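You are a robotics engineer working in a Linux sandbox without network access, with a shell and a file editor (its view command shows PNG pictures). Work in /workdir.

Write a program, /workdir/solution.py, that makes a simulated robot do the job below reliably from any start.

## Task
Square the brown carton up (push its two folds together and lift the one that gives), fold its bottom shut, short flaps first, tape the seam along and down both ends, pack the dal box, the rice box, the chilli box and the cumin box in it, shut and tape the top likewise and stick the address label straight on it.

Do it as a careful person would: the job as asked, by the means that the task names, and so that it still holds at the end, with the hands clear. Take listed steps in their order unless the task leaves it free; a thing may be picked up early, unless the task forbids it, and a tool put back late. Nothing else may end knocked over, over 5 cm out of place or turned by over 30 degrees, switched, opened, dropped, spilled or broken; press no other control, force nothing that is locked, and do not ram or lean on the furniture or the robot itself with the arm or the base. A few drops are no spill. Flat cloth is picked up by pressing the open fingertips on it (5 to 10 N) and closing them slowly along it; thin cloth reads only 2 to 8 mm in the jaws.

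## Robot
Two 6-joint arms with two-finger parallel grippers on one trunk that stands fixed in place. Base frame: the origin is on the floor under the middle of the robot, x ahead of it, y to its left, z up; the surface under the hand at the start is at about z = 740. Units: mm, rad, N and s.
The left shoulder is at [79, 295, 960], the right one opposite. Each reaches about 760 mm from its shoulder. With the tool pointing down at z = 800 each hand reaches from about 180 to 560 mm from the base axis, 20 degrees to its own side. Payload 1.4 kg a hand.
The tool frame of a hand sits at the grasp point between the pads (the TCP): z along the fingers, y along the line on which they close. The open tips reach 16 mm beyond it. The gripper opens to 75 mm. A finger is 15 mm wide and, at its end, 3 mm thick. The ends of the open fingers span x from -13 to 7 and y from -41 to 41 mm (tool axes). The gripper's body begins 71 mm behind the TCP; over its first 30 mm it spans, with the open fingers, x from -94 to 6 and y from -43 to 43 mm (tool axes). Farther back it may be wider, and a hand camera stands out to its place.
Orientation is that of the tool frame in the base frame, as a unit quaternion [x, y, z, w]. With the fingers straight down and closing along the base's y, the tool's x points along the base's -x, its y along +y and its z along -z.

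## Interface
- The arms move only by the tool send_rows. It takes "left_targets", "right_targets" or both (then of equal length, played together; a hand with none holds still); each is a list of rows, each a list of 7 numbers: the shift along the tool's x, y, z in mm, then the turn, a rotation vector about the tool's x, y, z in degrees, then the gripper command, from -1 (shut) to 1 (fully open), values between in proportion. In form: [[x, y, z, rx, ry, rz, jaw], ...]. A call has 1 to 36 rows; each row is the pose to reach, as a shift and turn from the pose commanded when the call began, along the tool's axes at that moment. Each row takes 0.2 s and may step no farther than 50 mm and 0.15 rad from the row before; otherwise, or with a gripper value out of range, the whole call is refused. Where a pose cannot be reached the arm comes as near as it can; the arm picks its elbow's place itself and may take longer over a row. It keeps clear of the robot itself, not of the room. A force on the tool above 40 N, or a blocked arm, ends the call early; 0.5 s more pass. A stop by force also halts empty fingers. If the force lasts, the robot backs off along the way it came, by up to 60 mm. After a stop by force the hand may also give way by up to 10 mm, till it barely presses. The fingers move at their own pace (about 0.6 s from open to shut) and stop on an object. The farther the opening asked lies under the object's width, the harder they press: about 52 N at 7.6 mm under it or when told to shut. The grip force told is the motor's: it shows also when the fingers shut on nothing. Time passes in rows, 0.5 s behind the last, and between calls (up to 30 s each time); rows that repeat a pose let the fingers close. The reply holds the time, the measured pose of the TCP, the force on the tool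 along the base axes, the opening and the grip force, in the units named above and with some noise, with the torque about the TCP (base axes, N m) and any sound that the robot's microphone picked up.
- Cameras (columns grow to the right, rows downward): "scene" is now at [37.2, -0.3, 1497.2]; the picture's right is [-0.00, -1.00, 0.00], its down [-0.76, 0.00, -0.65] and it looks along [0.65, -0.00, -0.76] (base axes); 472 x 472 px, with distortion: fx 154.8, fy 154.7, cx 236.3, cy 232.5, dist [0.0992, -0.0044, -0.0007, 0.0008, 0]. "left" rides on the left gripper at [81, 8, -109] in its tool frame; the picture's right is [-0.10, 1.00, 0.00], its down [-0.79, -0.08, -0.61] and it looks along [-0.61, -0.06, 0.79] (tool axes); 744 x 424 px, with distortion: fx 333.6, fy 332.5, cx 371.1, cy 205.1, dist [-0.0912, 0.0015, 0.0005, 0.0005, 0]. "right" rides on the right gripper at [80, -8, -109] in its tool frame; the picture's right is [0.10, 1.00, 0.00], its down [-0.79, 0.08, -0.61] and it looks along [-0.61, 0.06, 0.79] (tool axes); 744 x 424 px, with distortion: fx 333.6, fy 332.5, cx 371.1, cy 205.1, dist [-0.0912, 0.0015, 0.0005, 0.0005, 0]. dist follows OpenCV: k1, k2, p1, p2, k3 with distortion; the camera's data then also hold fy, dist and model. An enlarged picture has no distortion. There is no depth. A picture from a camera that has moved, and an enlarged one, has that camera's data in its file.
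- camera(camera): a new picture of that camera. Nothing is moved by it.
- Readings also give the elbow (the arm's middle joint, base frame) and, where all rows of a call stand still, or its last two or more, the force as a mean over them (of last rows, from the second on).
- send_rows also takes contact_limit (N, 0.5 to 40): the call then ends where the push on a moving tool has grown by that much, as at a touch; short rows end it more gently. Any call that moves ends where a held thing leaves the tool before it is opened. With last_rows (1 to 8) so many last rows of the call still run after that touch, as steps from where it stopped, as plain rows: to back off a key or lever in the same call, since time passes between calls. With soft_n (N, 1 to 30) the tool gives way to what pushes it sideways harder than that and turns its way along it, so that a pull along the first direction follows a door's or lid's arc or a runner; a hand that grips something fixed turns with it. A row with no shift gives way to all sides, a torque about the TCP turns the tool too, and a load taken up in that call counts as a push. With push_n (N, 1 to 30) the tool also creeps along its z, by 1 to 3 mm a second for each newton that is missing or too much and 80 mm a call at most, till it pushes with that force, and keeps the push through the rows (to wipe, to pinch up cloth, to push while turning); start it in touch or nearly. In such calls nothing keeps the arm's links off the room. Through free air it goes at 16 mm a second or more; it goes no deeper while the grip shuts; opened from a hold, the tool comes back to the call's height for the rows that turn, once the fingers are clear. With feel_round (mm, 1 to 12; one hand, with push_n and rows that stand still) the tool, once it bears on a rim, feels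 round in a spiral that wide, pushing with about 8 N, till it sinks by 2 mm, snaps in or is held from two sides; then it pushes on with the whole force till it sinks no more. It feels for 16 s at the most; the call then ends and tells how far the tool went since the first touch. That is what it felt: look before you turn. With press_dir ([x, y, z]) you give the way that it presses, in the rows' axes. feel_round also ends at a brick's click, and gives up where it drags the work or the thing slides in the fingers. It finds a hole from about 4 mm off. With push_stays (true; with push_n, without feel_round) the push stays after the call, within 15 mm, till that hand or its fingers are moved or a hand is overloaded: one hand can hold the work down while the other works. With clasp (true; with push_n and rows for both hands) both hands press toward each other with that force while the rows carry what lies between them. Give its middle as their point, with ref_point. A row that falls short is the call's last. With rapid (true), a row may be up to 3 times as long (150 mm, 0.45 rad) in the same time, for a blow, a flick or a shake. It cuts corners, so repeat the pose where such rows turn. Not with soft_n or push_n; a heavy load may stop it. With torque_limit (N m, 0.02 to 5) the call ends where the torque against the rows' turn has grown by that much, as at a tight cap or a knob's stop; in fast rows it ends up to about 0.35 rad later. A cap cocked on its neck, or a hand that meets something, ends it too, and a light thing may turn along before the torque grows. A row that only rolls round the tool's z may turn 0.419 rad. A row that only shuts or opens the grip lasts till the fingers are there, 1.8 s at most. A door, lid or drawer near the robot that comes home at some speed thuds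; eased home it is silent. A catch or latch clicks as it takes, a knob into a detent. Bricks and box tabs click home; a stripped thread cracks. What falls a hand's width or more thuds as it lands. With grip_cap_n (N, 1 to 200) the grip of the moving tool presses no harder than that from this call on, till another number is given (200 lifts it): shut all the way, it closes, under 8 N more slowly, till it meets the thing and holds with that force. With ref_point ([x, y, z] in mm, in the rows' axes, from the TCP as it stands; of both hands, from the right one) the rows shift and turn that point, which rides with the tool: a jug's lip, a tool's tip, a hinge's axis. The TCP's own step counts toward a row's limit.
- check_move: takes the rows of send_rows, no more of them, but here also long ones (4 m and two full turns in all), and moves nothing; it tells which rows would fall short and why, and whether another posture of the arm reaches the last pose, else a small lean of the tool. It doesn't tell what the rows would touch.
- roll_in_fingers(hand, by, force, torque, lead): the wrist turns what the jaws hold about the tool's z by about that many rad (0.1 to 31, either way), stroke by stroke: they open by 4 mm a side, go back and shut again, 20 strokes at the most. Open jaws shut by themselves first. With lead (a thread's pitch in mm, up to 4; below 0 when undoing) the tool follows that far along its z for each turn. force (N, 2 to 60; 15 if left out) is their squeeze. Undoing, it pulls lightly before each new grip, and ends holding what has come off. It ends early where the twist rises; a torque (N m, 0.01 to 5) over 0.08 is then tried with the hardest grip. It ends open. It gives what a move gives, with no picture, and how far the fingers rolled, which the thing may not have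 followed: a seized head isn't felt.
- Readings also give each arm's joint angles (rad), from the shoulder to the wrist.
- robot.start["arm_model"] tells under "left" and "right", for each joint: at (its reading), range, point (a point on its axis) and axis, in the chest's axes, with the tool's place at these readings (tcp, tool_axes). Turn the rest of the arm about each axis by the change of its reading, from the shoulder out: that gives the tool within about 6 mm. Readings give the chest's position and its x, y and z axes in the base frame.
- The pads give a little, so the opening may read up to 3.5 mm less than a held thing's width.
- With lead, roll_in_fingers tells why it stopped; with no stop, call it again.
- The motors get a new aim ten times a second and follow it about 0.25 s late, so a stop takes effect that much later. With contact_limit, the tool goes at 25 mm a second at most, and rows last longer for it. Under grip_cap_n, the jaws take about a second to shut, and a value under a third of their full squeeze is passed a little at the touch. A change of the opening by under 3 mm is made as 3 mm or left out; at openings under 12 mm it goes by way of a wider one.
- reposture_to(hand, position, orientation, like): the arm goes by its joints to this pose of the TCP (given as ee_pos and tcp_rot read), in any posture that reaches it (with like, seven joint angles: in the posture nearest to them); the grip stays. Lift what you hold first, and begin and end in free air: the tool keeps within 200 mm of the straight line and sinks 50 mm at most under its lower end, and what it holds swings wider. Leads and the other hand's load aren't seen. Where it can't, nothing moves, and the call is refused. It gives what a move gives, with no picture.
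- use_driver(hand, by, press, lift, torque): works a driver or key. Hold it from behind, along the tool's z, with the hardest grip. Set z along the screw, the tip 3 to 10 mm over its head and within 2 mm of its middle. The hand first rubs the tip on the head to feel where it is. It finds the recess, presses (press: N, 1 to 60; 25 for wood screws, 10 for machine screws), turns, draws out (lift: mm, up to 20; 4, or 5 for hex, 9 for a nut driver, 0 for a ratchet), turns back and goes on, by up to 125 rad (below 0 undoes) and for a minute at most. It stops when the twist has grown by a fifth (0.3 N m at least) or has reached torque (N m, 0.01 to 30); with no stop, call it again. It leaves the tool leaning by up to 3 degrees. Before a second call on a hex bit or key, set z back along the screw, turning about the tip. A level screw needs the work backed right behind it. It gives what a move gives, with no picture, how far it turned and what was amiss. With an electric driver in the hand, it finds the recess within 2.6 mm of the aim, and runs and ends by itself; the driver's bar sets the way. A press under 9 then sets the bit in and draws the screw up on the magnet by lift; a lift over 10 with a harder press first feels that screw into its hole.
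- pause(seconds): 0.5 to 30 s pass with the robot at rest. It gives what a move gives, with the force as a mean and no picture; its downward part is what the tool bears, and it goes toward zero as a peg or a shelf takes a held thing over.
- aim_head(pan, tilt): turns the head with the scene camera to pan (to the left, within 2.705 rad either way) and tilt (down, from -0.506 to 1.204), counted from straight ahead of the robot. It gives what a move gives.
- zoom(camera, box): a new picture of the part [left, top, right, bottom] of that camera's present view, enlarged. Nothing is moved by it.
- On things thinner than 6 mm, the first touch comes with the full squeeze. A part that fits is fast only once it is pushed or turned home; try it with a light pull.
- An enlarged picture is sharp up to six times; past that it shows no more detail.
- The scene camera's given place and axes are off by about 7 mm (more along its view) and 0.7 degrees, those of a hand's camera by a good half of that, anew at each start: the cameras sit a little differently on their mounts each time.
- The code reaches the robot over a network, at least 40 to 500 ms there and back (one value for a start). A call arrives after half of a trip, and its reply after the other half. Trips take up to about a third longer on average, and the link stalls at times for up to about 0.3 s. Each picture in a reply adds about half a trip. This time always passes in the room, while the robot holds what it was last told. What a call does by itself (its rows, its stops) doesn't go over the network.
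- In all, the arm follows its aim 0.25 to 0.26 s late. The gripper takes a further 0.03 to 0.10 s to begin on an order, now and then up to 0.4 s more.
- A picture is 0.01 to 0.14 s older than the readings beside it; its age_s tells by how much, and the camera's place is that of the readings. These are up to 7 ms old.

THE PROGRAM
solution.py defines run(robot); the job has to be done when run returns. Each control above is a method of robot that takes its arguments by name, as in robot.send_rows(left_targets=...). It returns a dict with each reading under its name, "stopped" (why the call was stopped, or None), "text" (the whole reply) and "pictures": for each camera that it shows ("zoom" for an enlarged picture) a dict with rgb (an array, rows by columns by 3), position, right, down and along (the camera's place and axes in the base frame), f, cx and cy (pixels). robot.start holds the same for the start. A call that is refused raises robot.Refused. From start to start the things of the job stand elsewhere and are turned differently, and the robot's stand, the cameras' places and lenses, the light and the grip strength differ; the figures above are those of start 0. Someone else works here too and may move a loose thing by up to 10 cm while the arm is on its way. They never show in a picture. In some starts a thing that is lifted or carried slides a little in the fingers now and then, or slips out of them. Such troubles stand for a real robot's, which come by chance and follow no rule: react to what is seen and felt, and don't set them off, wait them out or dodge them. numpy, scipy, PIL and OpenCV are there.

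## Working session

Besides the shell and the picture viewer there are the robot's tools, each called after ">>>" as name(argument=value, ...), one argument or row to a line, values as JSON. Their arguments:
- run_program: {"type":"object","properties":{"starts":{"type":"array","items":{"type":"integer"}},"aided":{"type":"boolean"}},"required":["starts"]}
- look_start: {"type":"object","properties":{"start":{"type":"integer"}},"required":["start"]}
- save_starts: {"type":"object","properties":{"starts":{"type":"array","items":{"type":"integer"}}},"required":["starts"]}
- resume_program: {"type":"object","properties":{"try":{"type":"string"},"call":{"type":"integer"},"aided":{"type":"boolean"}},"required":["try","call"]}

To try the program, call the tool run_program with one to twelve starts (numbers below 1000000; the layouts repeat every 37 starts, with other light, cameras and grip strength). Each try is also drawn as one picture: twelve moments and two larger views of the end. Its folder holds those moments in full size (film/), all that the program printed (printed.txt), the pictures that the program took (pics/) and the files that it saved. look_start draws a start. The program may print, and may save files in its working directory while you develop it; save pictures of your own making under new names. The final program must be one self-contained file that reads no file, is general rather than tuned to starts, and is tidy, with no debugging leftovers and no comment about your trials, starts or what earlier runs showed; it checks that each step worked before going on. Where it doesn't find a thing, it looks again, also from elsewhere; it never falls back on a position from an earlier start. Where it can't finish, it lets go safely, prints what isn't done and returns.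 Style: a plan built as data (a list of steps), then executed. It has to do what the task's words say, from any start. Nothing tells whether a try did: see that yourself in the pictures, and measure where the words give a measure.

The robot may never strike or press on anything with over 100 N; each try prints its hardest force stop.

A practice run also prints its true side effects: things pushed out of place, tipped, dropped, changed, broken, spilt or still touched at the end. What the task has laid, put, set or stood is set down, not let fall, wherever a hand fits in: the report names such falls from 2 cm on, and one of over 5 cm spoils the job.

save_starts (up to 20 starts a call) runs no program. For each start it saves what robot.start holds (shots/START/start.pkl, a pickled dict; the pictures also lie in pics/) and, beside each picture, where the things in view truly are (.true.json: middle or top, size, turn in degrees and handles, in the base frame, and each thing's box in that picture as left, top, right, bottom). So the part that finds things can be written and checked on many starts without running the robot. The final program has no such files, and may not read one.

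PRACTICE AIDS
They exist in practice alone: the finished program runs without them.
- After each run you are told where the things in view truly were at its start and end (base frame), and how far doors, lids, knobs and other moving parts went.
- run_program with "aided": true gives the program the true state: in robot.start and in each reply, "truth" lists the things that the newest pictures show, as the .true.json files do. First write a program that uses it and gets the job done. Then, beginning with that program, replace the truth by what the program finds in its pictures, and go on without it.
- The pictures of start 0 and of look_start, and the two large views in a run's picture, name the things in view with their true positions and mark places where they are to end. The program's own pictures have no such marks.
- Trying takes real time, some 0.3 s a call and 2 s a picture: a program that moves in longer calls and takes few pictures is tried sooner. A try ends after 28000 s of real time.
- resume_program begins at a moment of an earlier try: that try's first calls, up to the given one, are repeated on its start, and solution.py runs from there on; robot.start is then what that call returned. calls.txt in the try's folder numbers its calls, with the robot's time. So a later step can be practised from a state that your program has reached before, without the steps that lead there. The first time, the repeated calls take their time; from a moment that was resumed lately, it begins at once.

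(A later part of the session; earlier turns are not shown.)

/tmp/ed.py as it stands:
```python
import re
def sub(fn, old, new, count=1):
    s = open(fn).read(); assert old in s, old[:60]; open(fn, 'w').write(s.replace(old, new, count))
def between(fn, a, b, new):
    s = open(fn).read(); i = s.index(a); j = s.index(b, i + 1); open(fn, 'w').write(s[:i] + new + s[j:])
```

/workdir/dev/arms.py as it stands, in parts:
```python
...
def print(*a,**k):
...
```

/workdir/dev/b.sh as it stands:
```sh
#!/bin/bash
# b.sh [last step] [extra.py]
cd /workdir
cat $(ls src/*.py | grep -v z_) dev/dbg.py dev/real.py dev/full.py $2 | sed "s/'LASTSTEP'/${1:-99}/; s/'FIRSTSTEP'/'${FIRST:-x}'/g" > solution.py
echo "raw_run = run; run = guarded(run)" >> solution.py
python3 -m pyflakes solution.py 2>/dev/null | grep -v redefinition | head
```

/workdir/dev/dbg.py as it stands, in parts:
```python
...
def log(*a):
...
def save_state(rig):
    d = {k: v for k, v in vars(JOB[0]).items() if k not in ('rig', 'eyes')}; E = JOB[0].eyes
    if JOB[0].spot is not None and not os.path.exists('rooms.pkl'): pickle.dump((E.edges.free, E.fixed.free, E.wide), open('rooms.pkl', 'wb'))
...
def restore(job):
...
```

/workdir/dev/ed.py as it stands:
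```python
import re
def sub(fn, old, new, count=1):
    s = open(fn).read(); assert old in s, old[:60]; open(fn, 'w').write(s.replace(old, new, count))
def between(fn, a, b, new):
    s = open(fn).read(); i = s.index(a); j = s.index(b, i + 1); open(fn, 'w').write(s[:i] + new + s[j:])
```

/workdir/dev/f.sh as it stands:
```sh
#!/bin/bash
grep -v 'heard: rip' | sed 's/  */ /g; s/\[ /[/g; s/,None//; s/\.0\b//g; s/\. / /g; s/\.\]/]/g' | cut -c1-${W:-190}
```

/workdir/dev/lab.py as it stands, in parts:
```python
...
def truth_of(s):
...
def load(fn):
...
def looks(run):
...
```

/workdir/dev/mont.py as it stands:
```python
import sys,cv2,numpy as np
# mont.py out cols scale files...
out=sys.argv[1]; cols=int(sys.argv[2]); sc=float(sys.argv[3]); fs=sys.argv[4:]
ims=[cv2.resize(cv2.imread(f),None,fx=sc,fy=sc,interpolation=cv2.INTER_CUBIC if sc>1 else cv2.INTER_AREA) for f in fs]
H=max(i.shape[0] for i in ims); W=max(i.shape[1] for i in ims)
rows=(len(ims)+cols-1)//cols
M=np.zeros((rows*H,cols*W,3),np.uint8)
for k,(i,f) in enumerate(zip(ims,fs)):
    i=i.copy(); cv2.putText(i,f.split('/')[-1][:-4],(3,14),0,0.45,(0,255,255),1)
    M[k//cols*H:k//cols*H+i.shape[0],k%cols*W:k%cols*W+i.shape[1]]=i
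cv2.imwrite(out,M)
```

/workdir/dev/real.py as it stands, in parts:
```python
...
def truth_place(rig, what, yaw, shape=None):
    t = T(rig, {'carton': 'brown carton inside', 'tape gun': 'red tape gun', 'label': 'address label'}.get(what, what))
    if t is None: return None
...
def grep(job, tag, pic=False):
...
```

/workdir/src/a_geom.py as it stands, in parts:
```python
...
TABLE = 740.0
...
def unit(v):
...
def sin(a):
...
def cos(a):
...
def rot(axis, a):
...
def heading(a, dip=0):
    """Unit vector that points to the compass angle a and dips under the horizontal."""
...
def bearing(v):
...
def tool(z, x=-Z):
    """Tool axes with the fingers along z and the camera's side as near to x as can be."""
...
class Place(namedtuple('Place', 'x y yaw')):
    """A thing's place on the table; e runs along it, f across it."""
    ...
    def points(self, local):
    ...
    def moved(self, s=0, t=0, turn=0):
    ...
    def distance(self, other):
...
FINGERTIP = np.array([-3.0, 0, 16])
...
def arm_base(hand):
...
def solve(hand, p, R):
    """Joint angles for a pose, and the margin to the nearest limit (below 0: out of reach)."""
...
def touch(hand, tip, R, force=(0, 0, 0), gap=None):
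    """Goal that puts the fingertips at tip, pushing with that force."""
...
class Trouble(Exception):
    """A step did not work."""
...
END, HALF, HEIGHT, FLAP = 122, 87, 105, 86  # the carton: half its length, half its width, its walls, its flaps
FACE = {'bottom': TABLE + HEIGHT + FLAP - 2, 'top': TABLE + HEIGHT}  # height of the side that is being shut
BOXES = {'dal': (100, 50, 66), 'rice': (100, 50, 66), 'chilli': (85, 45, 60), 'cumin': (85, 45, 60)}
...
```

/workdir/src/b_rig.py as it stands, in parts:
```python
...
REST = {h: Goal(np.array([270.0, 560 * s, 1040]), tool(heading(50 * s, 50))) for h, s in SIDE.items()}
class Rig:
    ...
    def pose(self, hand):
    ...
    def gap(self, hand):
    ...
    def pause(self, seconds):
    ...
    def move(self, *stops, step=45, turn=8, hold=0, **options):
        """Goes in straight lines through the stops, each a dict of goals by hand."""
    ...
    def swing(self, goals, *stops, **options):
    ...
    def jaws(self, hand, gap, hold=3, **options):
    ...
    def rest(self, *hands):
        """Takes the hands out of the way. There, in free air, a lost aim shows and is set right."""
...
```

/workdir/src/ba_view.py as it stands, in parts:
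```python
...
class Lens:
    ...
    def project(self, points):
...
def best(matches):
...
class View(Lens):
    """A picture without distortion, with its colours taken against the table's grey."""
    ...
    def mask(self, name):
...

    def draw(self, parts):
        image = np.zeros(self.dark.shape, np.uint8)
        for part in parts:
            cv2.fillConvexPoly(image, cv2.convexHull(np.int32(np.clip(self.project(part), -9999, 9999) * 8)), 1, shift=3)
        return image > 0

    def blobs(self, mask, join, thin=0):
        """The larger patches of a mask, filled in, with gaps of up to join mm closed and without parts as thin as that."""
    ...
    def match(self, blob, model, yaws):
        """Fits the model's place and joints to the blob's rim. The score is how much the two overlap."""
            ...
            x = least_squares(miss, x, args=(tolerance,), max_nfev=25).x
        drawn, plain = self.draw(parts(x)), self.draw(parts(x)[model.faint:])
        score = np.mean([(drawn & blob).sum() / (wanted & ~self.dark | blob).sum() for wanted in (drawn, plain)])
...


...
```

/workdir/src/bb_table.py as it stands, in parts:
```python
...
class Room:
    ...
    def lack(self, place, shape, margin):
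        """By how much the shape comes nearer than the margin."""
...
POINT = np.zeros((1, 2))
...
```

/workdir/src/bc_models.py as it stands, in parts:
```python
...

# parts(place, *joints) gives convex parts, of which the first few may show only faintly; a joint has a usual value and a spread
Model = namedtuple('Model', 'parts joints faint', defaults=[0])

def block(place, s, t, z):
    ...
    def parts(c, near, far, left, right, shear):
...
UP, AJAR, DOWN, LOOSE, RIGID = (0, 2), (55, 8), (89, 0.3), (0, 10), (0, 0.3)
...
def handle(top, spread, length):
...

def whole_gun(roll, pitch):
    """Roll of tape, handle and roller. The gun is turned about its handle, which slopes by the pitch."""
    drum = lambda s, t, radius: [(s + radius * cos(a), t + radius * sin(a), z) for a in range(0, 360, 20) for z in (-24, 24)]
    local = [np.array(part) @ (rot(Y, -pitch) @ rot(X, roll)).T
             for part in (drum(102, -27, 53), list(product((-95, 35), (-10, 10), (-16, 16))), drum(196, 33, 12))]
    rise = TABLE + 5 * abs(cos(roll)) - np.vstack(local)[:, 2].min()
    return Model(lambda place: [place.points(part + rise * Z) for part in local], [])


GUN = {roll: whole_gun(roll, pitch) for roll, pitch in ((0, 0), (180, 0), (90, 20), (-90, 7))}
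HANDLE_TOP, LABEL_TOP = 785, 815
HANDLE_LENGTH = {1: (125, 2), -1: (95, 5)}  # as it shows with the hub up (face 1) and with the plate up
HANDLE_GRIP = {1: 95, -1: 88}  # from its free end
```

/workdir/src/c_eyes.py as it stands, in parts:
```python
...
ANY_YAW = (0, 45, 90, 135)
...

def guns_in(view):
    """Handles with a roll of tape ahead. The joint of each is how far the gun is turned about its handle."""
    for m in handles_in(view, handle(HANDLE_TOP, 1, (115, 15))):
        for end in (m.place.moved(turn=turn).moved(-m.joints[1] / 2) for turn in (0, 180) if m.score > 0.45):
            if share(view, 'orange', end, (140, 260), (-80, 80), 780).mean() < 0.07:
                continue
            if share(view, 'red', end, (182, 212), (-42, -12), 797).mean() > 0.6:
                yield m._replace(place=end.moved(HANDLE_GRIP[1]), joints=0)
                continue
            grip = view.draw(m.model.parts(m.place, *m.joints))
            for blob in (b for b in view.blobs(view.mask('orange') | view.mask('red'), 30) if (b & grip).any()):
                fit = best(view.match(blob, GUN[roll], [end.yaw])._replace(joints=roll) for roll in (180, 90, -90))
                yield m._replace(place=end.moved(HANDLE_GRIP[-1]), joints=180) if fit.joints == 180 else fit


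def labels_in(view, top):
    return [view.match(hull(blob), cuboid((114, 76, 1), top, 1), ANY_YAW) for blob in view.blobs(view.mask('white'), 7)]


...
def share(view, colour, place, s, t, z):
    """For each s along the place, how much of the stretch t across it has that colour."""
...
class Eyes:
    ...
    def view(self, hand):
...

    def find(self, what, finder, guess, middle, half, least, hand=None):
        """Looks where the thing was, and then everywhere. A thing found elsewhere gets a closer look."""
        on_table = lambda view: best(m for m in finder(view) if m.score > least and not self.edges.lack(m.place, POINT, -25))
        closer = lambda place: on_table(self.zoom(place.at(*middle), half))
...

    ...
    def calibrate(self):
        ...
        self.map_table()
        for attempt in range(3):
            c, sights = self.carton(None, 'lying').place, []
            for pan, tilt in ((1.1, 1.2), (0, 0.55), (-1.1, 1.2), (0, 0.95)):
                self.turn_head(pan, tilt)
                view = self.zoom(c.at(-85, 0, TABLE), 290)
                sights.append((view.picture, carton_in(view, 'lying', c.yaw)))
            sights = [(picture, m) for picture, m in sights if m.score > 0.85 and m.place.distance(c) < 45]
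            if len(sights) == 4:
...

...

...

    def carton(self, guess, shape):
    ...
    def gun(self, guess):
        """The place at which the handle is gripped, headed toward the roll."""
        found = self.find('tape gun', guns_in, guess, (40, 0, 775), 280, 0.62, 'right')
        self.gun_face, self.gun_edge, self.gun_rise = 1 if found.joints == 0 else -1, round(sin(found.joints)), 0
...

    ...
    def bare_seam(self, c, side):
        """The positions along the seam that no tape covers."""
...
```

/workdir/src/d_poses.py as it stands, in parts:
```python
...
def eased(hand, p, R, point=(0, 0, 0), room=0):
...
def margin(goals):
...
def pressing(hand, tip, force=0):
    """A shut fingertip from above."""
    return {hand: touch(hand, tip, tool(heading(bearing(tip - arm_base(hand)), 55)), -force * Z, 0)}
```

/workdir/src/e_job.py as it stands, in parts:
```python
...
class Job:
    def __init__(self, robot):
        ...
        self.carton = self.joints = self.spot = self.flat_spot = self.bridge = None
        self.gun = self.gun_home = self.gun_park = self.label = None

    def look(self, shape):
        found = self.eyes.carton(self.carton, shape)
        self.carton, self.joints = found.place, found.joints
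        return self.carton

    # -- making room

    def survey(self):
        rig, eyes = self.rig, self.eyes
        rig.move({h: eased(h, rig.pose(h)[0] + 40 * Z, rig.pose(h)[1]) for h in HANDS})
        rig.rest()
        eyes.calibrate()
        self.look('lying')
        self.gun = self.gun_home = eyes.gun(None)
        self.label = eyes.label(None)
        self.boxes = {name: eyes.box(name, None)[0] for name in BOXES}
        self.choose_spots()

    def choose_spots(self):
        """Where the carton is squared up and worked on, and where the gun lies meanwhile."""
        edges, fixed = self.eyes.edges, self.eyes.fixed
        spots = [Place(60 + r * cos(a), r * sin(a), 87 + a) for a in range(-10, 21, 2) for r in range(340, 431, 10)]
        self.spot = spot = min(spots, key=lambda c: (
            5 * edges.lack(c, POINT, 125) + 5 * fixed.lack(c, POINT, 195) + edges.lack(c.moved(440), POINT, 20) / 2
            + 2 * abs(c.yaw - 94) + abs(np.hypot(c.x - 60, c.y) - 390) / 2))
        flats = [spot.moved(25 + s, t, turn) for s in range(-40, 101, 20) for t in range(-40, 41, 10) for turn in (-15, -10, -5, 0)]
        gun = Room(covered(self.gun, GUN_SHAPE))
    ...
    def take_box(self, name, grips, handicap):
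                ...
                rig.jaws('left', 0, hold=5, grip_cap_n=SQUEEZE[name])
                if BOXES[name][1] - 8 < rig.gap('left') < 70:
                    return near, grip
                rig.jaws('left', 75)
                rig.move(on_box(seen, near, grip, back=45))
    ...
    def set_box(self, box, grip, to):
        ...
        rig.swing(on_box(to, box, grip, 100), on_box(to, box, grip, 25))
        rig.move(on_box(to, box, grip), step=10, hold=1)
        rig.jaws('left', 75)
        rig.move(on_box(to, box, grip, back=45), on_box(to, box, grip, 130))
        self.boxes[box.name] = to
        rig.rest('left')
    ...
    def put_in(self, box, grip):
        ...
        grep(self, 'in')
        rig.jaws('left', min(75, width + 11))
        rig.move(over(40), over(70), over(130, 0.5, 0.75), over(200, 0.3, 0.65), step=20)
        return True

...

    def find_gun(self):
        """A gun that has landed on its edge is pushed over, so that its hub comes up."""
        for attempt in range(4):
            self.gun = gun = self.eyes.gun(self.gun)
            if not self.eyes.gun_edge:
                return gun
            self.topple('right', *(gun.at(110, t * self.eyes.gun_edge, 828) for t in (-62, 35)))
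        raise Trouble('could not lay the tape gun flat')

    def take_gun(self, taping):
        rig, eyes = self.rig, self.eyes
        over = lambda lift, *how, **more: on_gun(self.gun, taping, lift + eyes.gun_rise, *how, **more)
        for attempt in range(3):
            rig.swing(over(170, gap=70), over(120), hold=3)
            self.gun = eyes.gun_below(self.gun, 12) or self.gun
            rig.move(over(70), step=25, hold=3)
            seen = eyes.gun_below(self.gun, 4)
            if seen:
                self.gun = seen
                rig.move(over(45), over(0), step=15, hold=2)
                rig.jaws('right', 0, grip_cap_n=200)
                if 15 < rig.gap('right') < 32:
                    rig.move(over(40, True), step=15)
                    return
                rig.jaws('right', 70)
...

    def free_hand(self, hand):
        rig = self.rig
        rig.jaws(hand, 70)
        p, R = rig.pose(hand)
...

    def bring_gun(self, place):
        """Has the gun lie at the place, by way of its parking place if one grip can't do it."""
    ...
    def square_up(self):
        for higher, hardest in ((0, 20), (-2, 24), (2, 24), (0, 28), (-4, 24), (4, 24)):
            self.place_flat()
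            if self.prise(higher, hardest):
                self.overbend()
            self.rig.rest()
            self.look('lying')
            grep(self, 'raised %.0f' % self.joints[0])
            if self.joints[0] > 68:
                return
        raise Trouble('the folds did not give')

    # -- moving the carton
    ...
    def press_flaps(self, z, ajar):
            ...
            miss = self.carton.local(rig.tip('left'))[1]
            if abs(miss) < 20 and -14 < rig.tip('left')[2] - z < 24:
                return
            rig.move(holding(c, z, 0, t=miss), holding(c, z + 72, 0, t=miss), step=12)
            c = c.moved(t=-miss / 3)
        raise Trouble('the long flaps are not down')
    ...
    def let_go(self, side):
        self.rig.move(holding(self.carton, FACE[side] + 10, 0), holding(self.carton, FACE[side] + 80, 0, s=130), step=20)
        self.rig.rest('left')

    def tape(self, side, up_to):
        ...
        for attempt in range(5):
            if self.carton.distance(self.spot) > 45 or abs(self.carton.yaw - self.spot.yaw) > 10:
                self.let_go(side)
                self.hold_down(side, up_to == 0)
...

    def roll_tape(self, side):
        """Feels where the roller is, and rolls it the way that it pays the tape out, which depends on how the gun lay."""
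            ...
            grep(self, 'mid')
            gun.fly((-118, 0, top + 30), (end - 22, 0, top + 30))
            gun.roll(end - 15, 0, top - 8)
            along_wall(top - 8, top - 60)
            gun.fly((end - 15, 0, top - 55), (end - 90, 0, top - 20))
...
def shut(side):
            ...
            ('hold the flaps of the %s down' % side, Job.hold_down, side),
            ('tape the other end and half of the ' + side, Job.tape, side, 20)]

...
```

View /workdir/v/a.png

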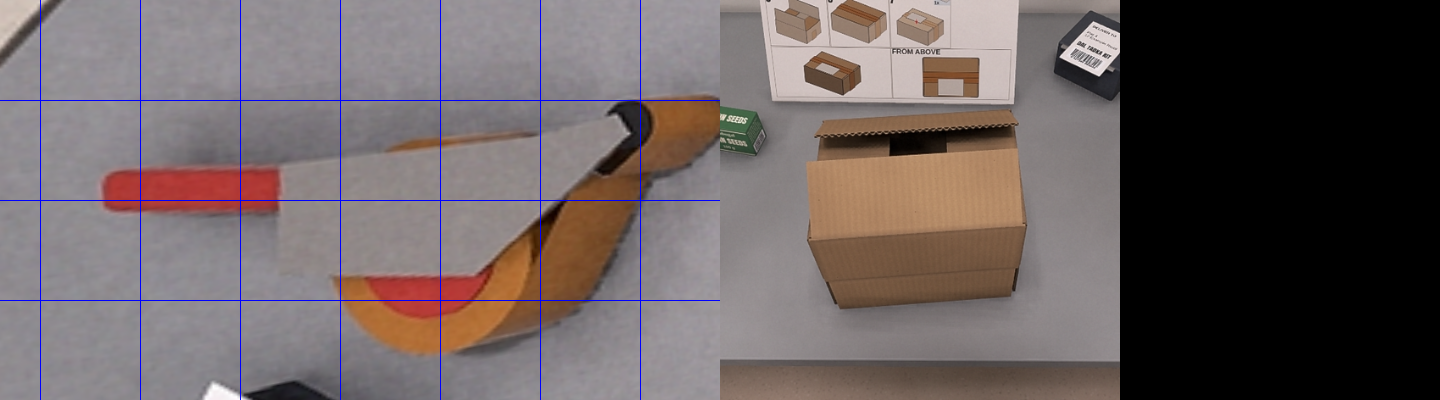

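```bash
cd /workdir && python3 - <<'E'
exec(open('dev/ed.py').read())
sub('src/bc_models.py', """# parts(place, *joints) gives convex parts, of which the first few may show only faintly; a joint has a usual value and a spread
Model = namedtuple('Model', 'parts joints faint', defaults=[0])""", """# parts(place, *joints) gives convex parts, of which the first few may show only faintly and the last few hide the others;
# a joint has a usual value and a spread
Model = namedtuple('Model', 'parts joints faint hiding', defaults=[0, 0])""")
between('src/bc_models.py', "def whole_gun(roll, pitch):", "HANDLE_TOP, LABEL_TOP", '''def whole_gun(roll, pitch):
    """Roll of tape, handle, roller and, if it lies on top, the plate. The gun is turned about its handle, which slopes by the pitch."""
    drum = lambda s, t, radius: [(s + radius * cos(a), t + radius * sin(a), z) for a in range(0, 360, 20) for z in (-24, 24)]
    plate = [[(s, t, -28) for s, t in ((24, 14), (24, -41), (124, -41), (200, 30), (194, 40))]] * (roll == 180)
    local = [np.array(part) @ (rot(Y, -pitch) @ rot(X, roll)).T
             for part in (drum(102, -27, 53), list(product((-95, 35), (-10, 10), (-16, 16))), drum(196, 33, 12), *plate)]
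    rise = TABLE + 3 * abs(cos(roll)) - np.vstack(local)[:, 2].min()
    return Model(lambda place: [place.points(part + rise * Z) for part in local], [], hiding=len(plate))


GUN = {roll: whole_gun(roll, pitch) for roll, pitch in ((180, 3), (90, 20), (-90, 7))}
''')
sub('src/ba_view.py', """    def draw(self, parts):
        image = np.zeros(self.dark.shape, np.uint8)
        for part in parts:
            cv2.fillConvexPoly(image, cv2.convexHull(np.int32(np.clip(self.project(part), -9999, 9999) * 8)), 1, shift=3)""", """    def draw(self, parts, hiding=0):
        image = np.zeros(self.dark.shape, np.uint8)
        for k, part in enumerate(parts):
            corners = np.int32(np.clip(self.project(part), -9999, 9999) * 8)
            cv2.fillConvexPoly(image, cv2.convexHull(corners), int(k < len(parts) - hiding), shift=3)""")
sub('src/ba_view.py', "drawn, plain = self.draw(parts(x)), self.draw(parts(x)[model.faint:])", "drawn, plain = (self.draw(parts(x)[first:], model.hiding) for first in (0, model.faint))")
between('src/c_eyes.py', "def guns_in(view):", "def labels_in", '''def guns_in(view):
    """Handles with a roll of tape ahead. The joint of each is how far the gun is turned about its handle."""
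    for blob in view.blobs(view.mask('red'), 4):
        m = best(view.match(blob, handle(HANDLE_TOP, 1, length), ANY_YAW) for length in ((115, 15), (65, 10)))
        for end in (m.place.moved(turn=turn).moved(-m.joints[1] / 2) for turn in (0, 180) if m.score > 0.45):
            if share(view, 'orange', end, (140, 260), (-80, 80), 780).mean() < 0.07:
                continue
            if share(view, 'red', end, (182, 212), (-42, -12), 797).mean() > 0.6:
                yield m._replace(place=end.moved(HANDLE_GRIP[1]), joints=0)
                continue
            whole = view.draw([block(end, (-20, 320), (-90, 90), (TABLE, 840))]) & (view.mask('orange') | view.mask('red'))
            fit = best(view.match(ndimage.binary_closing(whole, iterations=2), GUN[roll], [end.yaw])._replace(joints=roll) for roll in GUN)
            yield fit._replace(place=fit.place.moved(HANDLE_GRIP[-1] - HANDLE_GRIP[1])) if fit.joints == 180 else fit


''')
E
sed -n '/^def between/,/^$/p' dev/ed.py; grep -n "HANDLE_TOP, LABEL_TOP" src/bc_models.py; grep -n "def labels_in" src/c_eyes.py
cat > /tmp/b.py <<'E'
exec(open('dev/cal.py').read())
def rep(tag,v,tr):
    print(tag,[ (round(m.score,2),m.place and np.round(m.place),m.joints) for m in guns_in(v) if m.score],tr)
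l=looks('086_start14')[-2]
for n in (280,281,293): rep(n,View(load('runs/086_start14/pics/%d_zoom.png'%n),l['fix'],l['grey']),'(571,-474,133)?')
for n in (254,262): rep(n,View(load('runs/064_start7/pics/%d_zoom.png'%n)),np.round(Place(425,-466,160).moved(-62,-17)))
for d in looks('077_start2'):
    t=d['truth'].get('red tape gun')
    if t and t['tilt']>20 and 'gun' in d['name'] and d['info'][0]=='scene': rep('edge',View(d['pic'],d.get('fix',np.zeros(6)),d.get('grey')),(t['centre'],t['yaw'],t['handles']))
E
python3 /tmp/b.py
```

```text
def between(fn, a, b, new):
    s = open(fn).read(); i = s.index(a); j = s.index(b, i + 1); open(fn, 'w').write(s[:i] + new + s[j:])
63:HANDLE_TOP, LABEL_TOP = 785, 815
42:def labels_in(view, top):
280 [(np.float64(0.25), array([ 644., -600.,  -56.]), -90), (np.float64(0.75), array([ 592., -497.,  134.]), 180)] (571,-474,133)?
281 [(np.float64(0.75), array([ 593., -498.,  134.]), 180), (np.float64(0.4), array([ 720., -656.,  297.]), -90)] (571,-474,133)?
293 [(np.float64(0.73), array([ 594., -499.,  134.]), 180), (np.float64(0.42), array([ 735., -645.,  292.]), 90)] (571,-474,133)?
254 [(np.float64(0.69), array([ 497., -502.,  157.]), 180)] [ 477. -503.  160.]
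262 [(np.float64(0.69), array([ 500., -498.,  161.]), 180)] [ 477. -503.  160.]
edge [(np.float64(0.77), array([ 591., -455.,  108.]), 90)] ([569.0, -396.0, 789.0], 109.0, [[600.0, -485.0, 772.0]])
edge [(np.float64(0.77), array([ 591., -455.,  108.]), 90)] ([569.0, -396.0, 789.0], 109.0, [[600.0, -485.0, 772.0]])
edge [(np.float64(0.77), array([ 592., -455.,  107.]), 90)] ([569.0, -396.0, 789.0], 109.0, [[600.0, -485.0, 772.0]])
edge [(np.float64(0.77), array([ 591., -455.,  108.]), 90)] ([569.0, -396.0, 789.0], 109.0, [[600.0, -485.0, 772.0]])
```

```bash
cd /workdir && sed -i "s/(40, 0, 775), 280, 0.62, 'right')/(40, 0, 775), 280, 0.57, 'right')/" src/c_eyes.py && FIRST=7 dev/b.sh 11; awk '$2>515 && $2<550' runs/086_start14/calls.txt | tr '\n' ';'
```

```text
227 516.2 s send_rows;228 522.1 s send_rows;229 524.0 s send_rows;230 524.9 s send_rows;231 529.8 s send_rows;232 530.0 s zoom;233 532.5 s zoom;234 538.4 s send_rows;235 538.6 s camera;236 539.6 s send_rows;237 546.2 s send_rows;238 547.2 s reposture_to;239 547.5 s zoom;240 548.0 s zoom;241 548.3 s zoom;242 548.6 s zoom;
```

>>> resume_program(
  try="086_start14",
  call=231,
  aided=true,
)

```text
start 14: the program ran to its end; ended at 992 s after 186 calls; force stops 0; side effects: none; picture: runs/088_start14/film.png
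truly, at the start (base frame, mm): brown carton middle [358.0, 38.0, 742.0], turned -65.0 degrees; dal box middle [290.0, 228.0, 773.0], turned -170.0 degrees; brown carton inside top [317.0, 19.0, 828.0], turned -65.0 degrees; rice box middle [460.0, 296.0, 773.0], turned 19.0 degrees; chilli box middle [627.0, 94.0, 770.0], turned -13.0 degrees; cumin box middle [638.0, 249.0, 770.0], turned -118.0 degrees; address label middle [689.0, -373.0, 815.0], turned -74.0 degrees; brown carton front bottom flap middle [273.0, -2.0, 742.0], turned to 0.0 degrees (shut 90.0, open 0.0); brown carton left bottom flap middle [261.0, 32.0, 749.0], turned to 0.0 degrees (shut 90.0, open 0.0); brown carton back bottom flap middle [345.0, -156.0, 752.0], turned to 0.0 degrees (shut 90.0, open 0.0); brown carton left wall middle [343.0, 70.0, 749.0], turned to 2.0 degrees (shut 90.0, open 0.0); brown carton back wall middle [430.0, -116.0, 752.0], turned to 178.0 degrees (shut 90.0, open 0.0); brown carton left top flap middle [424.0, 108.0, 749.0], turned to 0.0 degrees (shut 90.0, open 0.0); brown carton front top flap middle [443.0, 78.0, 742.0], turned to 0.0 degrees (shut 90.0, open 0.0); brown carton back top flap middle [515.0, -76.0, 752.0], turned to 0.0 degrees (shut 90.0, open 0.0)
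truly, at the end (base frame, mm): brown carton middle [523.0, 51.0, 876.0], turned 95.0 degrees; dal box middle [598.0, 371.0, 773.0], turned 87.0 degrees; brown carton inside top [437.0, 44.0, 921.0], turned 95.0 degrees; rice box middle [276.0, 437.0, 773.0], turned 88.0 degrees; chilli box middle [375.0, 443.0, 770.0], turned -3.0 degrees; cumin box middle [500.0, 440.0, 770.0], turned -3.0 degrees; address label middle [689.0, -373.0, 815.0], turned -74.0 degrees; red tape gun middle [346.0, -502.0, 767.0], turned -114.0 degrees
truly, parts that move: brown carton front bottom flap turns from 90 (shut) to 0 (open) degrees: 0 at the start, -1.5 to 90.5 on the way, 90.4 at the end; brown carton left bottom flap turns from 90 (shut) to 0 (open) degrees: 0 at the start, 0 to 151.6 on the way, 92.8 at the end; brown carton back bottom flap turns from 90 (shut) to 0 (open) degrees: 0 at the start, -1.5 to 90.4 on the way, 90.4 at the end; brown carton left wall turns from 90 (shut) to 0 (open) degrees: 2 at the start, 2 to 135 on the way, 89.2 at the end; brown carton back wall turns from 90 (shut) to 0 (open) degrees: 178 at the start, 45 to 178 on the way, 90.8 at the end; brown carton left top flap turns from 90 (shut) to 0 (open) degrees: 0 at the start, 0 to 0 on the way, -0 at the end; brown carton front top flap turns from 90 (shut) to 0 (open) degrees: 0 at the start, -3 to 3.1 on the way, 0.1 at the end; brown carton back top flap turns from 90 (shut) to 0 (open) degrees: 0 at the start, -0.9 to 5.9 on the way, 0.4 at the end
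```

```bash
cd /workdir; python3 dev/tapes.py 088; cat runs/088_start14/dbg.txt | W=150 dev/f.sh | grep -v "roller true\|^wall\|^feel\|^side\|^touch\|^top\|^mid\|^lag\|snap" | head -70
```

```text
088_start14 7 t(-61,-12,14) s(-45,-116,-39)e[-11,-14,-25] r f(-138,3,-31) S r t(12,6,14) r m(-114,-3,12)e[-13,-10,-15] S w(-79,5,13) r w(-67,14,14) S taped
088_start14 10 t(-62,-16,13) S s(-36,-117,-24)e[-11,-14,-25] r f(-135,1,-31) S r t(14,12,12) r m(-105,6,13)e[-5,-4,-17] r w(-136,-4,-10) r w(-135,-2,-59) S taped
restored 529.8 529.8
== 7 tape one end and half the seam of the bottom call 0 t=530
 !! resync left [-8 -3 5]
far t=589 l tip[381 0 913] e[1 0 0] F[0 1 0] g0 | r tip[484 27 940] e[17 24 83] F[-1 -1 12] g0 i:([487,50,921],-85) lbf:92.3 rbf:92.7
held t=601 l tip[453 91 927] e[56 -34 96] F[1 1 20] g70 | r tip[485 28 940] e[17 24 83] F[0 -1 12] g0 i:([487,50,921],-85) lbf:93.7 rbf:92.7
shut t=608 l tip[453 90 927] e[56 -34 96] F[0 0 21] g70 i:([487,50,921],-85) lbf:93.7 rbf:92.7
 moved tape gun [380 -461 242] [595 -502 134]
 ?eye tape gun None hand12 rise 0 [630 -523 131] err [-50 8 -3]
 ?eye tape gun None hand4 rise 0 [608 -509 131] err [-24 3 -3]
 ?eye tape gun None 0.81 180 [384 -461 246] err [-8 0 1]
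taped t=754 l tip[469 93 927] e[52 -32 96] F[0 0 20] g70 i:([484,51,921],-85) lbf:93.7 rbf:92.7
 end 56
 ?eye tape gun None 0.78 180 [390 -441 246] err [-9 -1 0]
== 8 turn the carton round call 101 t=783
 moved carton [448 41 225] [427 13 222]
== 9 hold the flaps of the bottom down call 124 t=842
held t=856 l tip[420 94 928] e[48 -33 88] F[-1 -1 20] g70 i:([431,38,921],92) lbf:92.7 rbf:92.2
== 10 tape the other end and half of the bottom call 128 t=857
 ?eye tape gun None hand12 rise 0 [386 -462 242] err [11 -5 -4]
 ?eye tape gun None hand4 rise 0 [386 -460 242] err [10 -4 -4]
taped t=964 l tip[417 87 928] e[48 -32 86] F[0 -1 20] g70 i:([437,44,921],95) lbf:92.8 rbf:92.2
 end 56
 ?eye tape gun None 0.79 180 [390 -445 247] err [-8 0 1]
== END t=991
```

```bash
cd /workdir && grep -A1 "^wall\|^mid\|^top\|^feel" runs/088_start14/dbg.txt | sed 's/l tip[^|]*|//' | W=150 dev/f.sh | grep -v '^--' | head -10; awk '$2>700 && $2<740' runs/088_start14/calls.txt | awk '{printf "%s ", $2}'
```

```text
feel t=700 r tip[548 -221 1060] e[7 -25 -48] F[2 -4 -4] g22 i:([485,50,921],-85) lbf:93.7 rbf:92.7
 roller true [-138 3] 898 err [-12 -17 -21]
top t=710 r tip[533 -72 1106] e[5 7 59] F[0 0 4] g22 i:([485,50,921],-85) lbf:93.7 rbf:92.7
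 roller true [12 6] 943 err [-7 -13 -18]
mid t=716 r tip[547 -202 1099] e[1 9 40] F[-1 0 3] g22 i:([485,50,921],-85) lbf:93.7 rbf:92.7
 roller true [-114 -3] 941 err [-13 -10 -15]
wall t=728 r tip[562 -174 1086] e[-1 -1 -23] F[1 0 0] g22 i:([485,51,921],-85) lbf:93.7 rbf:92.7
 roller true [-79 5] 942 err [-10 -13 -19]
wall t=734 r tip[540 -181 1070] e[0 -4 44] F[1 0 5] g22 i:([484,51,921],-85) lbf:93.7 rbf:92.7
 roller true [-67 14] 943 err [-4 -10 -20]
702.8 704.3 707.2 709.9 714.7 715.8 717.9 720.0 721.4 722.5 725.0 726.7 728.5 731.0 732.7 734.2 736.2 737.9 
```

```bash
cd /workdir && grep -h "left the tool" runs/0[6-8]*/dbg.txt | wc -l; for f in $(grep -l "left the tool" runs/0[6-8]*/dbg.txt); do echo $f $(grep -B60 "left the tool" $f | grep "^== [0-9]" | tail -1 | cut -c1-40) $(grep "left the tool" $f | cut -c1-12); done; tail -8 runs/086_start12/dbg.txt | W=200 dev/f.sh; ls runs/086_start12/pics | grep zoom.png | tail -10 | tr '\n' ' '
```

```text
19
runs/062_start7/dbg.txt == 9 tape one end and half the seam of t raise (S
runs/063_start7/dbg.txt == 9 tape one end and half the seam of t ## 397 sto raise (S <run_path>.S
runs/066_start7/dbg.txt == 13 turn the carton over call 123 t=74 raise (S
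runs/067_start7/dbg.txt == 15 pack the rice box call 165 t=826 ## 884 sto raise (S
runs/068_start24/dbg.txt == 22 turn the carton round call 372 t=9 d if 'left t
runs/068_start7/dbg.txt == 9 tape one end and half the seam of t ## 51 stop raise (S
runs/069_start3/dbg.txt == 1 make room call 5 t=7 ## 22 stop ## 113 sto
runs/070_start0/dbg.txt == 12 turn the carton over call 220 t=53 y", line 222
runs/070_start17/dbg.txt == 19 hold the top down call 322 t=808 ed if 'left
runs/070_start24/dbg.txt == 14 pack the rice box call 242 t=609 ed if 'left
runs/077_start2/dbg.txt == 7 tape one end and half the seam of t ## 348 sto
runs/078_start3/dbg.txt == 1 make room call 49 t=28 ## 102 sto
runs/080_start3/dbg.txt == 7 tape one end and half the seam of t ## 451 sto else Trouble
 !! reach right 8 12 [451 -614 796] [-42 81 14 85 90 46] 0 ['park_gun:1191', 'bring_gun:1182', 'take_gun:1141']
 ?eye tape gun None hand4 rise 26 [578 -634 44] err [88 -32 -47]
 !! reach right 0 14 [465 -616 800] [-42 79 17 81 89 52] 0.1 ['park_gun:1191', 'bring_gun:1182', 'take_gun:1145']
 search 0 775 right
 search 1 775 right
 search 2 775 right
 search 3 775 right
; shape = getattr(self, '_shape', None) if what == 'carton' else None File "solution.py", line 618, in find raise Trouble('cannot find the ' + what) <run_path>.Trouble: cannot find the tape gun 
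301_zoom.png 302_zoom.png 303_zoom.png 304_zoom.png 307_zoom.png 308_zoom.png 309_zoom.png 314_zoom.png 315_zoom.png 316_zoom.png 
```

```bash
cd /workdir && tail -22 runs/086_start12/dbg.txt | head -14 | W=150 dev/f.sh | grep -v "roller true"; grep "tape gun" runs/086_start12/err.txt | tail -5; ls runs/086_start12/pics | grep png | tail -26 | head -12| tr '\n' ' '; grep -c thud runs/086_start12/dbg.txt
```

```text
wall t=540 l tip[461 63 932] e[63 -35 101] F[-1 0 19] g70 | r tip[489 -138 1121] e[6 -30 -64] F[-1 -4 -4] g22 i:([461,20,921],-88) lbf:92.2 rbf:94.1 b
 ## 552 heard: snap
top t=556 l tip[464 77 935] e[42 -26 78] F[0 0 14] g70 | r tip[504 -103 1079] e[-4 -7 -34] F[-2 -1 -5] g22 i:([461,20,921],-88) lbf:92.3 rbf:94.1 btf:
mid t=564 l tip[465 78 935] e[42 -25 78] F[0 0 14] g70 | r tip[525 18 1074] e[3 -47 -40] F[-2 -8 -4] g22 i:([463,100,921],-83) lbf:92.3 rbf:94.1
 ## 572 heard: thud, thud stopped in row 7 (right hand): the held thing left t
 moved carton [462 13 92] [466 93 95]
bare [-104 110] t=601 l tip[468 81 941] e[-1 2 -4] F[0 0 1] g70 i:([466,99,921],-85) lbf:92.2 rbf:94.1
 moved tape gun [360 -500 -114] [609 -722 92]
 ?eye tape gun None hand12 rise 0 [634 -780 91] err [-59 21 0]
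495 tape gun None hand12 rise 0 [ 368. -494.  247.] [ 0. -4. -1.]
498 tape gun None hand4 rise 0 [ 368. -494.  247.] [ 0. -3. -1.]
601 tape gun None 0.78 0 [ 609. -722.   92.] None
607 tape gun None hand12 rise 0 [ 634. -780.   91.] [-59.  21.   0.]
611 tape gun None hand4 rise 26 [ 578. -634.   44.] [ 88. -32. -47.]
282_zoom.png 283_zoom.png 284_zoom.png 286_right.png 289_zoom.png 290_zoom.png 293_right.png 295_right.png 301_zoom.png 302_zoom.png 303_zoom.png 304_zoom.png 1
```

```bash
cd /workdir && python3 dev/mont.py v/a.png 4 0.62 runs/086_start12/pics/{290_zoom,293_right,295_right,302_zoom}.png
```

```text
(no output)
```

View /workdir/v/a.png

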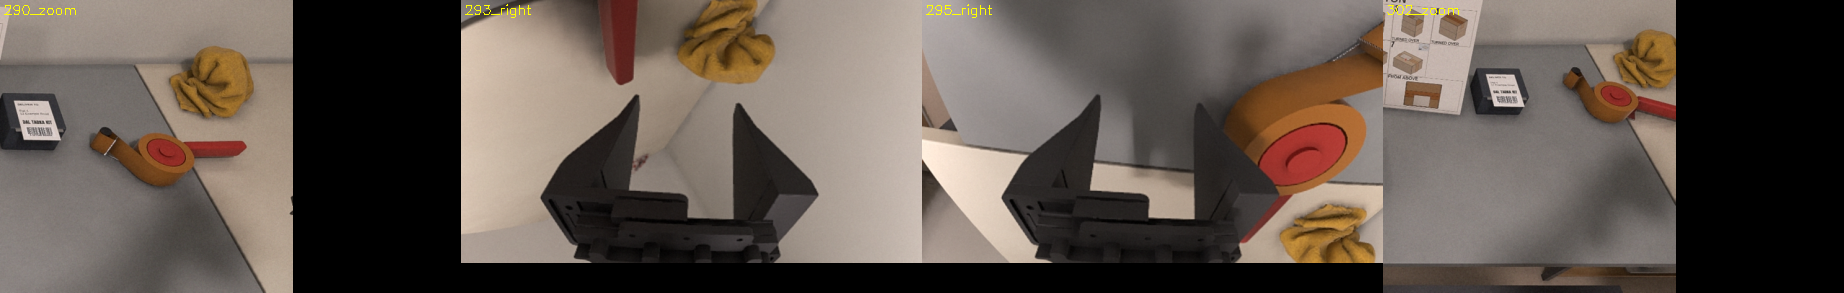

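```bash
cd /workdir && cat > /tmp/b.py <<'E'
exec(open('dev/cal.py').read())
o=[]
for s in range(37):
    try: t=truth_of(s)['red tape gun']
    except Exception as e: o.append((s,None)); continue
    g=Place(*t['centre'][:2],t['yaw']).moved(-55,17)
    r=np.hypot(g.x-60,g.y+300); R=[round(np.degrees(np.arccos(-on_gun(g,tp)['right'].R[2,2]*.9999))) for tp in (0,1)]
    o.append((s,round(r),*R,[round(margin(on_gun(g,tp))) for tp in (0,1)]))
print(*o,sep=' ')
for r in (500,550,600,650,700,740):
    tip=arm_base('right')*[1,1,0]+r*heading(-35)+797*Z
    g=eased('right',tip,tool(heading(-35,55)),FINGERTIP); gg=on_gun(Place(*tip[:2],90),True)['right']
    print(r,round(np.degrees(np.arcsin(-g.R[2,2]))),round(solve('right',g.p,g.R)[1]),'grip tilt',round(np.degrees(np.arccos(-gg.R[2,2]*.9999))))
E
python3 /tmp/b.py
```

```text
(0, None) (1, None) (2, 388, 1, 1, [48, 1]) (3, None) (4, None) (5, None) (6, None) (7, 394, 1, 1, [47, 1]) (8, None) (9, 407, 1, 1, [45, 1]) (10, None) (11, 293, 1, 1, [50, 1]) (12, None) (13, 407, 1, 1, [46, 1]) (14, None) (15, 319, 1, 1, [57, 1]) (16, 370, 1, 1, [50, 2]) (17, None) (18, None) (19, None) (20, None) (21, None) (22, None) (23, 391, 1, 1, [47, 1]) (24, 287, 1, 1, [49, 1]) (25, None) (26, 264, 1, 1, [43, 1]) (27, 302, 1, 1, [52, 1]) (28, None) (29, None) (30, None) (31, 379, 1, 1, [49, 1]) (32, 443, 1, 1, [37, 1]) (33, None) (34, None) (35, 293, 1, 1, [50, 1]) (36, None)
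500 55 72 grip tilt 1
550 55 47 grip tilt 12
600 55 22 grip tilt 24
650 52 4 grip tilt 39
700 37 8 grip tilt 54
740 25 5 grip tilt 1
```

```bash
cd /workdir && cp -r src src_bak5 && python3 - <<'E'
exec(open('dev/ed.py').read())
J='src/e_job.py'
sub(J, """        self.gun = self.gun_home = self.gun_park = self.label = None
""", """        self.gun = self.gun_home = self.gun_park = self.label = None
        self.loads, self.pressed = {}, False  # how to set down what a hand carries; whether the left one keeps the flaps shut
""")
sub(J, """        self.carton, self.joints = found.place, found.joints
        return self.carton
""", '''        self.carton, self.joints = found.place, found.joints
        return self.carton

    def free_hand(self, hand):
        rig = self.rig
        self.loads.pop(hand, None)
        rig.jaws(hand, 70)
        p, R = rig.pose(hand)
        rig.move({hand: eased(hand, p + max(30, (990 if self.carton.distance(Place(*p)) < 150 else 900) - p[2]) * Z, R)})
        rig.rest(hand)

    def back_off(self):
        """Sets down what the hands carry and takes them out of the way."""
        rig = self.rig
        self.bridge, self.pressed = None, False
        for hand in ('right', 'left'):
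            p, R = rig.pose(hand)
            if hand in self.loads and rig.gap(hand) > 10:
                rig.move({hand: eased(hand, p + max(80, 1020 - p[2]) * Z, R)}, step=20)
                self.loads[hand]()
            elif self.carton and np.linalg.norm(p - REST[hand].p) > 30:
                rig.move({hand: eased(hand, p - 35 * R[:, 2] + 25 * Z, R)}, step=15)
                self.free_hand(hand)
''')
between(J, "    def free_hand(self, hand):\n        rig = self.rig\n        rig.jaws(hand, 70)", "    def bring_gun", "")
sub(J, """                if BOXES[name][1] - 8 < rig.gap('left') < 70:
""", """                if BOXES[name][1] - 8 < rig.gap('left') < 70:
                    self.loads['left'] = lambda: self.set_box(near, grip, seen)
""")
sub(J, """        rig.move(on_box(to, box, grip), step=10, hold=1)
        rig.jaws('left', 75)
""", """        rig.move(on_box(to, box, grip), step=10, hold=1)
        rig.jaws('left', 75)
        del self.loads['left']
""")
sub(J, """        rig.jaws('left', min(75, width + 11))
""", """        rig.jaws('left', min(75, width + 11))
        del self.loads['left']
""")
sub(J, """                if 15 < rig.gap('right') < 32:
""", """                if 15 < rig.gap('right') < 32:
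                    self.loads['right'] = lambda: self.lay_gun(self.gun_park, taping)
""")
between(J, "    def find_gun(self):", "    def take_gun", '''    def find_gun(self):
        """A gun that has landed on its edge is pushed over, so that its hub comes up. One that has landed far off is drawn in."""
        for attempt in range(6):
            self.gun = gun = self.eyes.gun(self.gun)
            if self.eyes.gun_edge:
                self.topple('right', *(gun.at(110, t * self.eyes.gun_edge, 828) for t in (-62, 35)))
            elif gun.distance(Place(*arm_base('right'))) > 555:
                self.draw_in(gun.at(105, -15 * self.eyes.gun_face, 797))
            else:
                return gun
        raise Trouble('could not lay the tape gun flat and within reach')

    def draw_in(self, hub):
        rig, way = self.rig, 150 * unit(self.gun_park.at(z=hub[2]) - hub)
        rig.swing(pressing('right', hub + 110 * Z), pressing('right', hub + 25 * Z))
        rig.move(pressing('right', hub), pressing('right', hub, 12), step=8, hold=1)
        rig.move(*[pressing('right', hub + k * way, 12) for k in (0.3, 0.6, 1)], step=12, hold=2)
        rig.move(pressing('right', hub + way), pressing('right', hub + way + 110 * Z), step=20)
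        rig.rest('right')

''')
sub('src/d_poses.py', """    return {hand: touch(hand, tip, tool(heading(bearing(tip - arm_base(hand)), 55)), -force * Z, 0)}""",
"""    R = eased(hand, tip, tool(heading(bearing(tip - arm_base(hand)), 55)), FINGERTIP).R
    return {hand: touch(hand, tip, R, -force * Z, 0)}""")
sub('src/c_eyes.py', "    def find(self, what, finder, guess, middle, half, least, hand=None):", "    def find(self, what, finder, guess, middle, half, least, hand=None, beyond=25):")
sub('src/c_eyes.py', "not self.edges.lack(m.place, POINT, -25))", "not self.edges.lack(m.place, POINT, -beyond))")
sub('src/c_eyes.py', "(40, 0, 775), 280, 0.57, 'right')", "(40, 0, 775), 280, 0.57, 'right', 200)")
# re-entrant steps
sub(J, """        for higher, hardest in ((0, 20), (-2, 24), (2, 24), (0, 28), (-4, 24), (4, 24)):
            self.place_flat()
            if self.prise(higher, hardest):
                self.overbend()
            self.rig.rest()
            self.look('lying')
            grep(self, 'raised %.0f' % self.joints[0])
            if self.joints[0] > 68:
                return
        raise Trouble('the folds did not give')
""", """        for higher, hardest in ((0, 20), (-2, 24), (2, 24), (0, 28), (-4, 24), (4, 24)):
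            self.look('lying')
            grep(self, 'raised %.0f' % self.joints[0])
            if self.joints[0] > 68:
                return
            self.place_flat()
            if self.prise(higher, hardest):
                self.overbend()
            self.rig.rest()
        raise Trouble('the folds did not give')
""")
sub(J, """            for attempt in range(3):
                if self.fold_over_bridge(z):
                    break
                self.fold_short(side)
            else:""", """            for attempt in range(3):
                if not self.bridge:
                    self.fold_short(side)
                if self.fold_over_bridge(z):
                    break
                self.bridge = None
            else:""")
sub(J, """            if abs(miss) < 20 and -14 < rig.tip('left')[2] - z < 24:
                return
""", """            if abs(miss) < 20 and -14 < rig.tip('left')[2] - z < 24:
                self.pressed = True
                return
""")
sub(J, """        self.rig.move(holding(self.carton, FACE[side] + 10, 0), holding(self.carton, FACE[side] + 80, 0, s=130), step=20)
        self.rig.rest('left')
""", """        if self.pressed:
            self.rig.move(holding(self.carton, FACE[side] + 10, 0), holding(self.carton, FACE[side] + 80, 0, s=130), step=20)
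            self.rig.rest('left')
        self.pressed = False
""")
sub(J, "            if self.carton.distance(self.spot) > 45 or abs(self.carton.yaw - self.spot.yaw) > 10:\n", "            if not self.pressed or self.carton.distance(self.spot) > 45 or abs(self.carton.yaw - self.spot.yaw) > 10:\n")
sub(J, """    def roll_tape(self, side):""", '''    def check_seam(self, side):
        """Looks at the whole seam with the hands away, and tapes again where it is bare."""
        for attempt in range(3):
            bare = self.eyes.bare_seam(self.look(side), side)
            grep(self, 'seam %s' % bare)
            if len(bare) < 2:
                return
            if bare[0] > 0:
                self.turn_round(side)
            self.hold_down(side)
            self.tape(side, 0)
        raise Trouble('the seam is not taped all along')

    def roll_tape(self, side):''')
sub(J, """            gun.fly((-118, 0, top + 30), (end - 22, 0, top + 30))
            gun.roll(end - 15, 0, top - 8)
""", """            gun.fly((-118, 0, top + 30), (end - 40, 0, top + 30))
            gun.roll(end - 30, 0, top - 12)
""")
sub(J, """            ('tape the other end and half of the ' + side, Job.tape, side, 20)]""", """            ('tape the other end and half of the ' + side, Job.tape, side, 20),
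            ('see that the seam of the %s is taped all along' % side, Job.check_seam, side)]""")
open('src/z_run.py','w').write('''

def work(job, step, arguments):
    """Does a step, and begins it again with free hands if it goes wrong. Tells whether it is done."""
    for attempt in range(3):
        try:
            if attempt:
                job.back_off()
            step(job, *arguments)
            return True
        except (Trouble, job.rig.robot.Refused) as trouble:
            print('Trouble:', trouble)
    return False


def run(robot):
    job = Job(robot)
    for k, (what, step, *arguments) in enumerate(PLAN):
        if not work(job, step, arguments):
            work(job, Job.back_off, [])
            print('Not done:', '; '.join(left[0] for left in PLAN[k:]))
            return
    print('The carton is packed, taped and labelled.')
''')
E
grep -n "def Room\|class Room" -A22 src/bb_table.py; ls src; cat > dev/full.py <<'E'
print = lambda *a: log('>>', *a)
def run(robot):
    job = Job(robot); restore(job); first = getattr(job, 'step', 0) + (0 if not hasattr(job, 'done') else job.done)
    if 'FIRSTSTEP'.isdigit(): first = int('FIRSTSTEP')
    for k, (what, step, *args) in list(enumerate(PLAN))[first:LAST]:
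        job.step, job.done = k, 0
        log('==', k, what, 'call', NCALL[0], 't=%.0f' % job.rig.state['time'])
        if not work(job, step, args):
            work(job, Job.back_off, []); log('== GAVE UP'); return
        if k == 0: log('== spot', np.round(job.spot), 'flat', np.round(job.flat_spot), 'park', np.round(job.gun_park))
        job.done = 1; job.rig.pause(0.5); save_state(job.rig)
    log('== END', 't=%.0f' % job.rig.state['time'])
LAST = int('LASTSTEP')
E
sed -i 's#cat $(ls src/\*.py | grep -v z_)#cat src/*.py#' dev/b.sh
sed -i "s/if k not in ('rig', 'eyes')}; E = JOB/if k not in ('rig', 'eyes', 'loads')}; E = JOB/" dev/dbg.py; dev/b.sh; cat dev/sum.py
```

```text
21:class Room:
22-    """How far each point of the table's plane is from what a mask marks."""
23-
24-    def __init__(self, taken):
25-        self.free = CELL * (ndimage.distance_transform_edt(~taken) - ndimage.distance_transform_edt(taken))
26-
27-    def lack(self, place, shape, margin):
28-        """By how much the shape comes nearer than the margin."""
29-        return max(0, margin - self.free[cells(place, shape)].min())
30-
31-
32-def table_map(view):
33-    """The table top, and the leaflet and label feeder on it, as masks on the grid; and the table's colour."""
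34-    colour = view.sample(view.colour, GRID)
35-    middle = colour[40:110, 80:280].reshape(-1, 3)
36-    middle = middle[(np.hypot(middle[:, 1], middle[:, 2]) < 0.2) & (middle[:, 0] > np.median(middle[:, 0]) - 0.4)]
37-    grey = np.median(middle, 0)
38-    light, red, green = np.moveaxis(colour - grey, -1, 0)
39-    near = (GRID[..., 0] > 200) & (GRID[..., 0] < 830)
40-    labels, _ = ndimage.label(ndimage.binary_opening(
41-        near & (abs(red) < 0.06) & (abs(green) < 0.05) & (light > -0.7) & (light < 0.3), iterations=3))
42-    top = hull((labels > 0) & (np.bincount(labels.ravel())[labels] > 1500))
43-    plain = ndimage.binary_erosion(top, iterations=6) & (abs(red) < 0.25) & (abs(green) < 0.1)
a_geom.py
b_rig.py
ba_view.py
bb_table.py
bc_models.py
c_eyes.py
d_poses.py
e_job.py
z_run.py
import sys,glob,re
for d in sorted(glob.glob('/workdir/runs/%s_start*'%sys.argv[1]),key=lambda s:int(s.split('start')[-1])):
    try: L=open(d+'/dbg.txt').read().split('\n')
    except OSError: print(d,'no log'); continue
    step='';ev=[]
    for l in L:
        m=re.match(r'== (\d+|END)',l)
        if m: step=m.group(1); continue
        if 'left the tool' in l and '##' in l: ev.append('%s:slip%s@%s'%(step,'R' if 'right' in l else 'L',l.split()[1]))
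        elif '##' in l and ('stopped in row' in l or 'stops so far' in l): ev.append('%s:STOP@%s'%(step,l.split()[1]))
        elif 'thud' in l or 'crack' in l or 'leant' in l: ev.append('%s:%s@%s'%(step,re.search('thud|crack|leant',l).group(0),l.split()[1]))
        elif l.startswith('bare'): ev.append(step+':'+re.sub(r'\s+',' ',l.split(' t=')[0]))
        elif l.startswith('p32') and float(l.split()[1])<9: ev.append(step+':nogive')
        elif l.startswith('flaps'): ev.append(step+':'+re.sub(r'[ .]+',' ',l.split(' t=')[0][5:]).strip())
        elif l.startswith('span') and float(l.split()[1])>195: ev.append(step+':'+l.split(' t=')[0].replace(' ',''))
        elif l.startswith('shear') and abs(float(l.split()[1]))>7: ev.append(step+':'+l.split(' t=')[0].replace(' ',''))
        elif l.startswith('REDO'): ev.append(step+':'+l)
        elif '?eye' in l: ev.append(step+':?'+l.split()[1])
        elif 'search' in l[:12]: ev.append(step+':srch')
        elif 'resync' in l: ev.append(step+':sync')
        elif '!! reach' in l: ev.append(step+':reach')
        elif 'moved' in l[:9]: ev.append(step+':mv-'+l.split()[1])
        elif 'Error' in l or 'Trouble' in l or 'Slipped' in l or 'Refused' in l: ev.append('FAIL '+l[-75:].split('<run_path>.')[-1])
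    o=[]
    for e in ev:
        if e not in o: o.append(e)
    print(d.split('start')[-1],'->',step,' '.join(e+('x%d'%ev.count(e) if ev.count(e)>1 else '') for e in o)[:int(sys.argv[2]) if len(sys.argv)>2 else 330])
```

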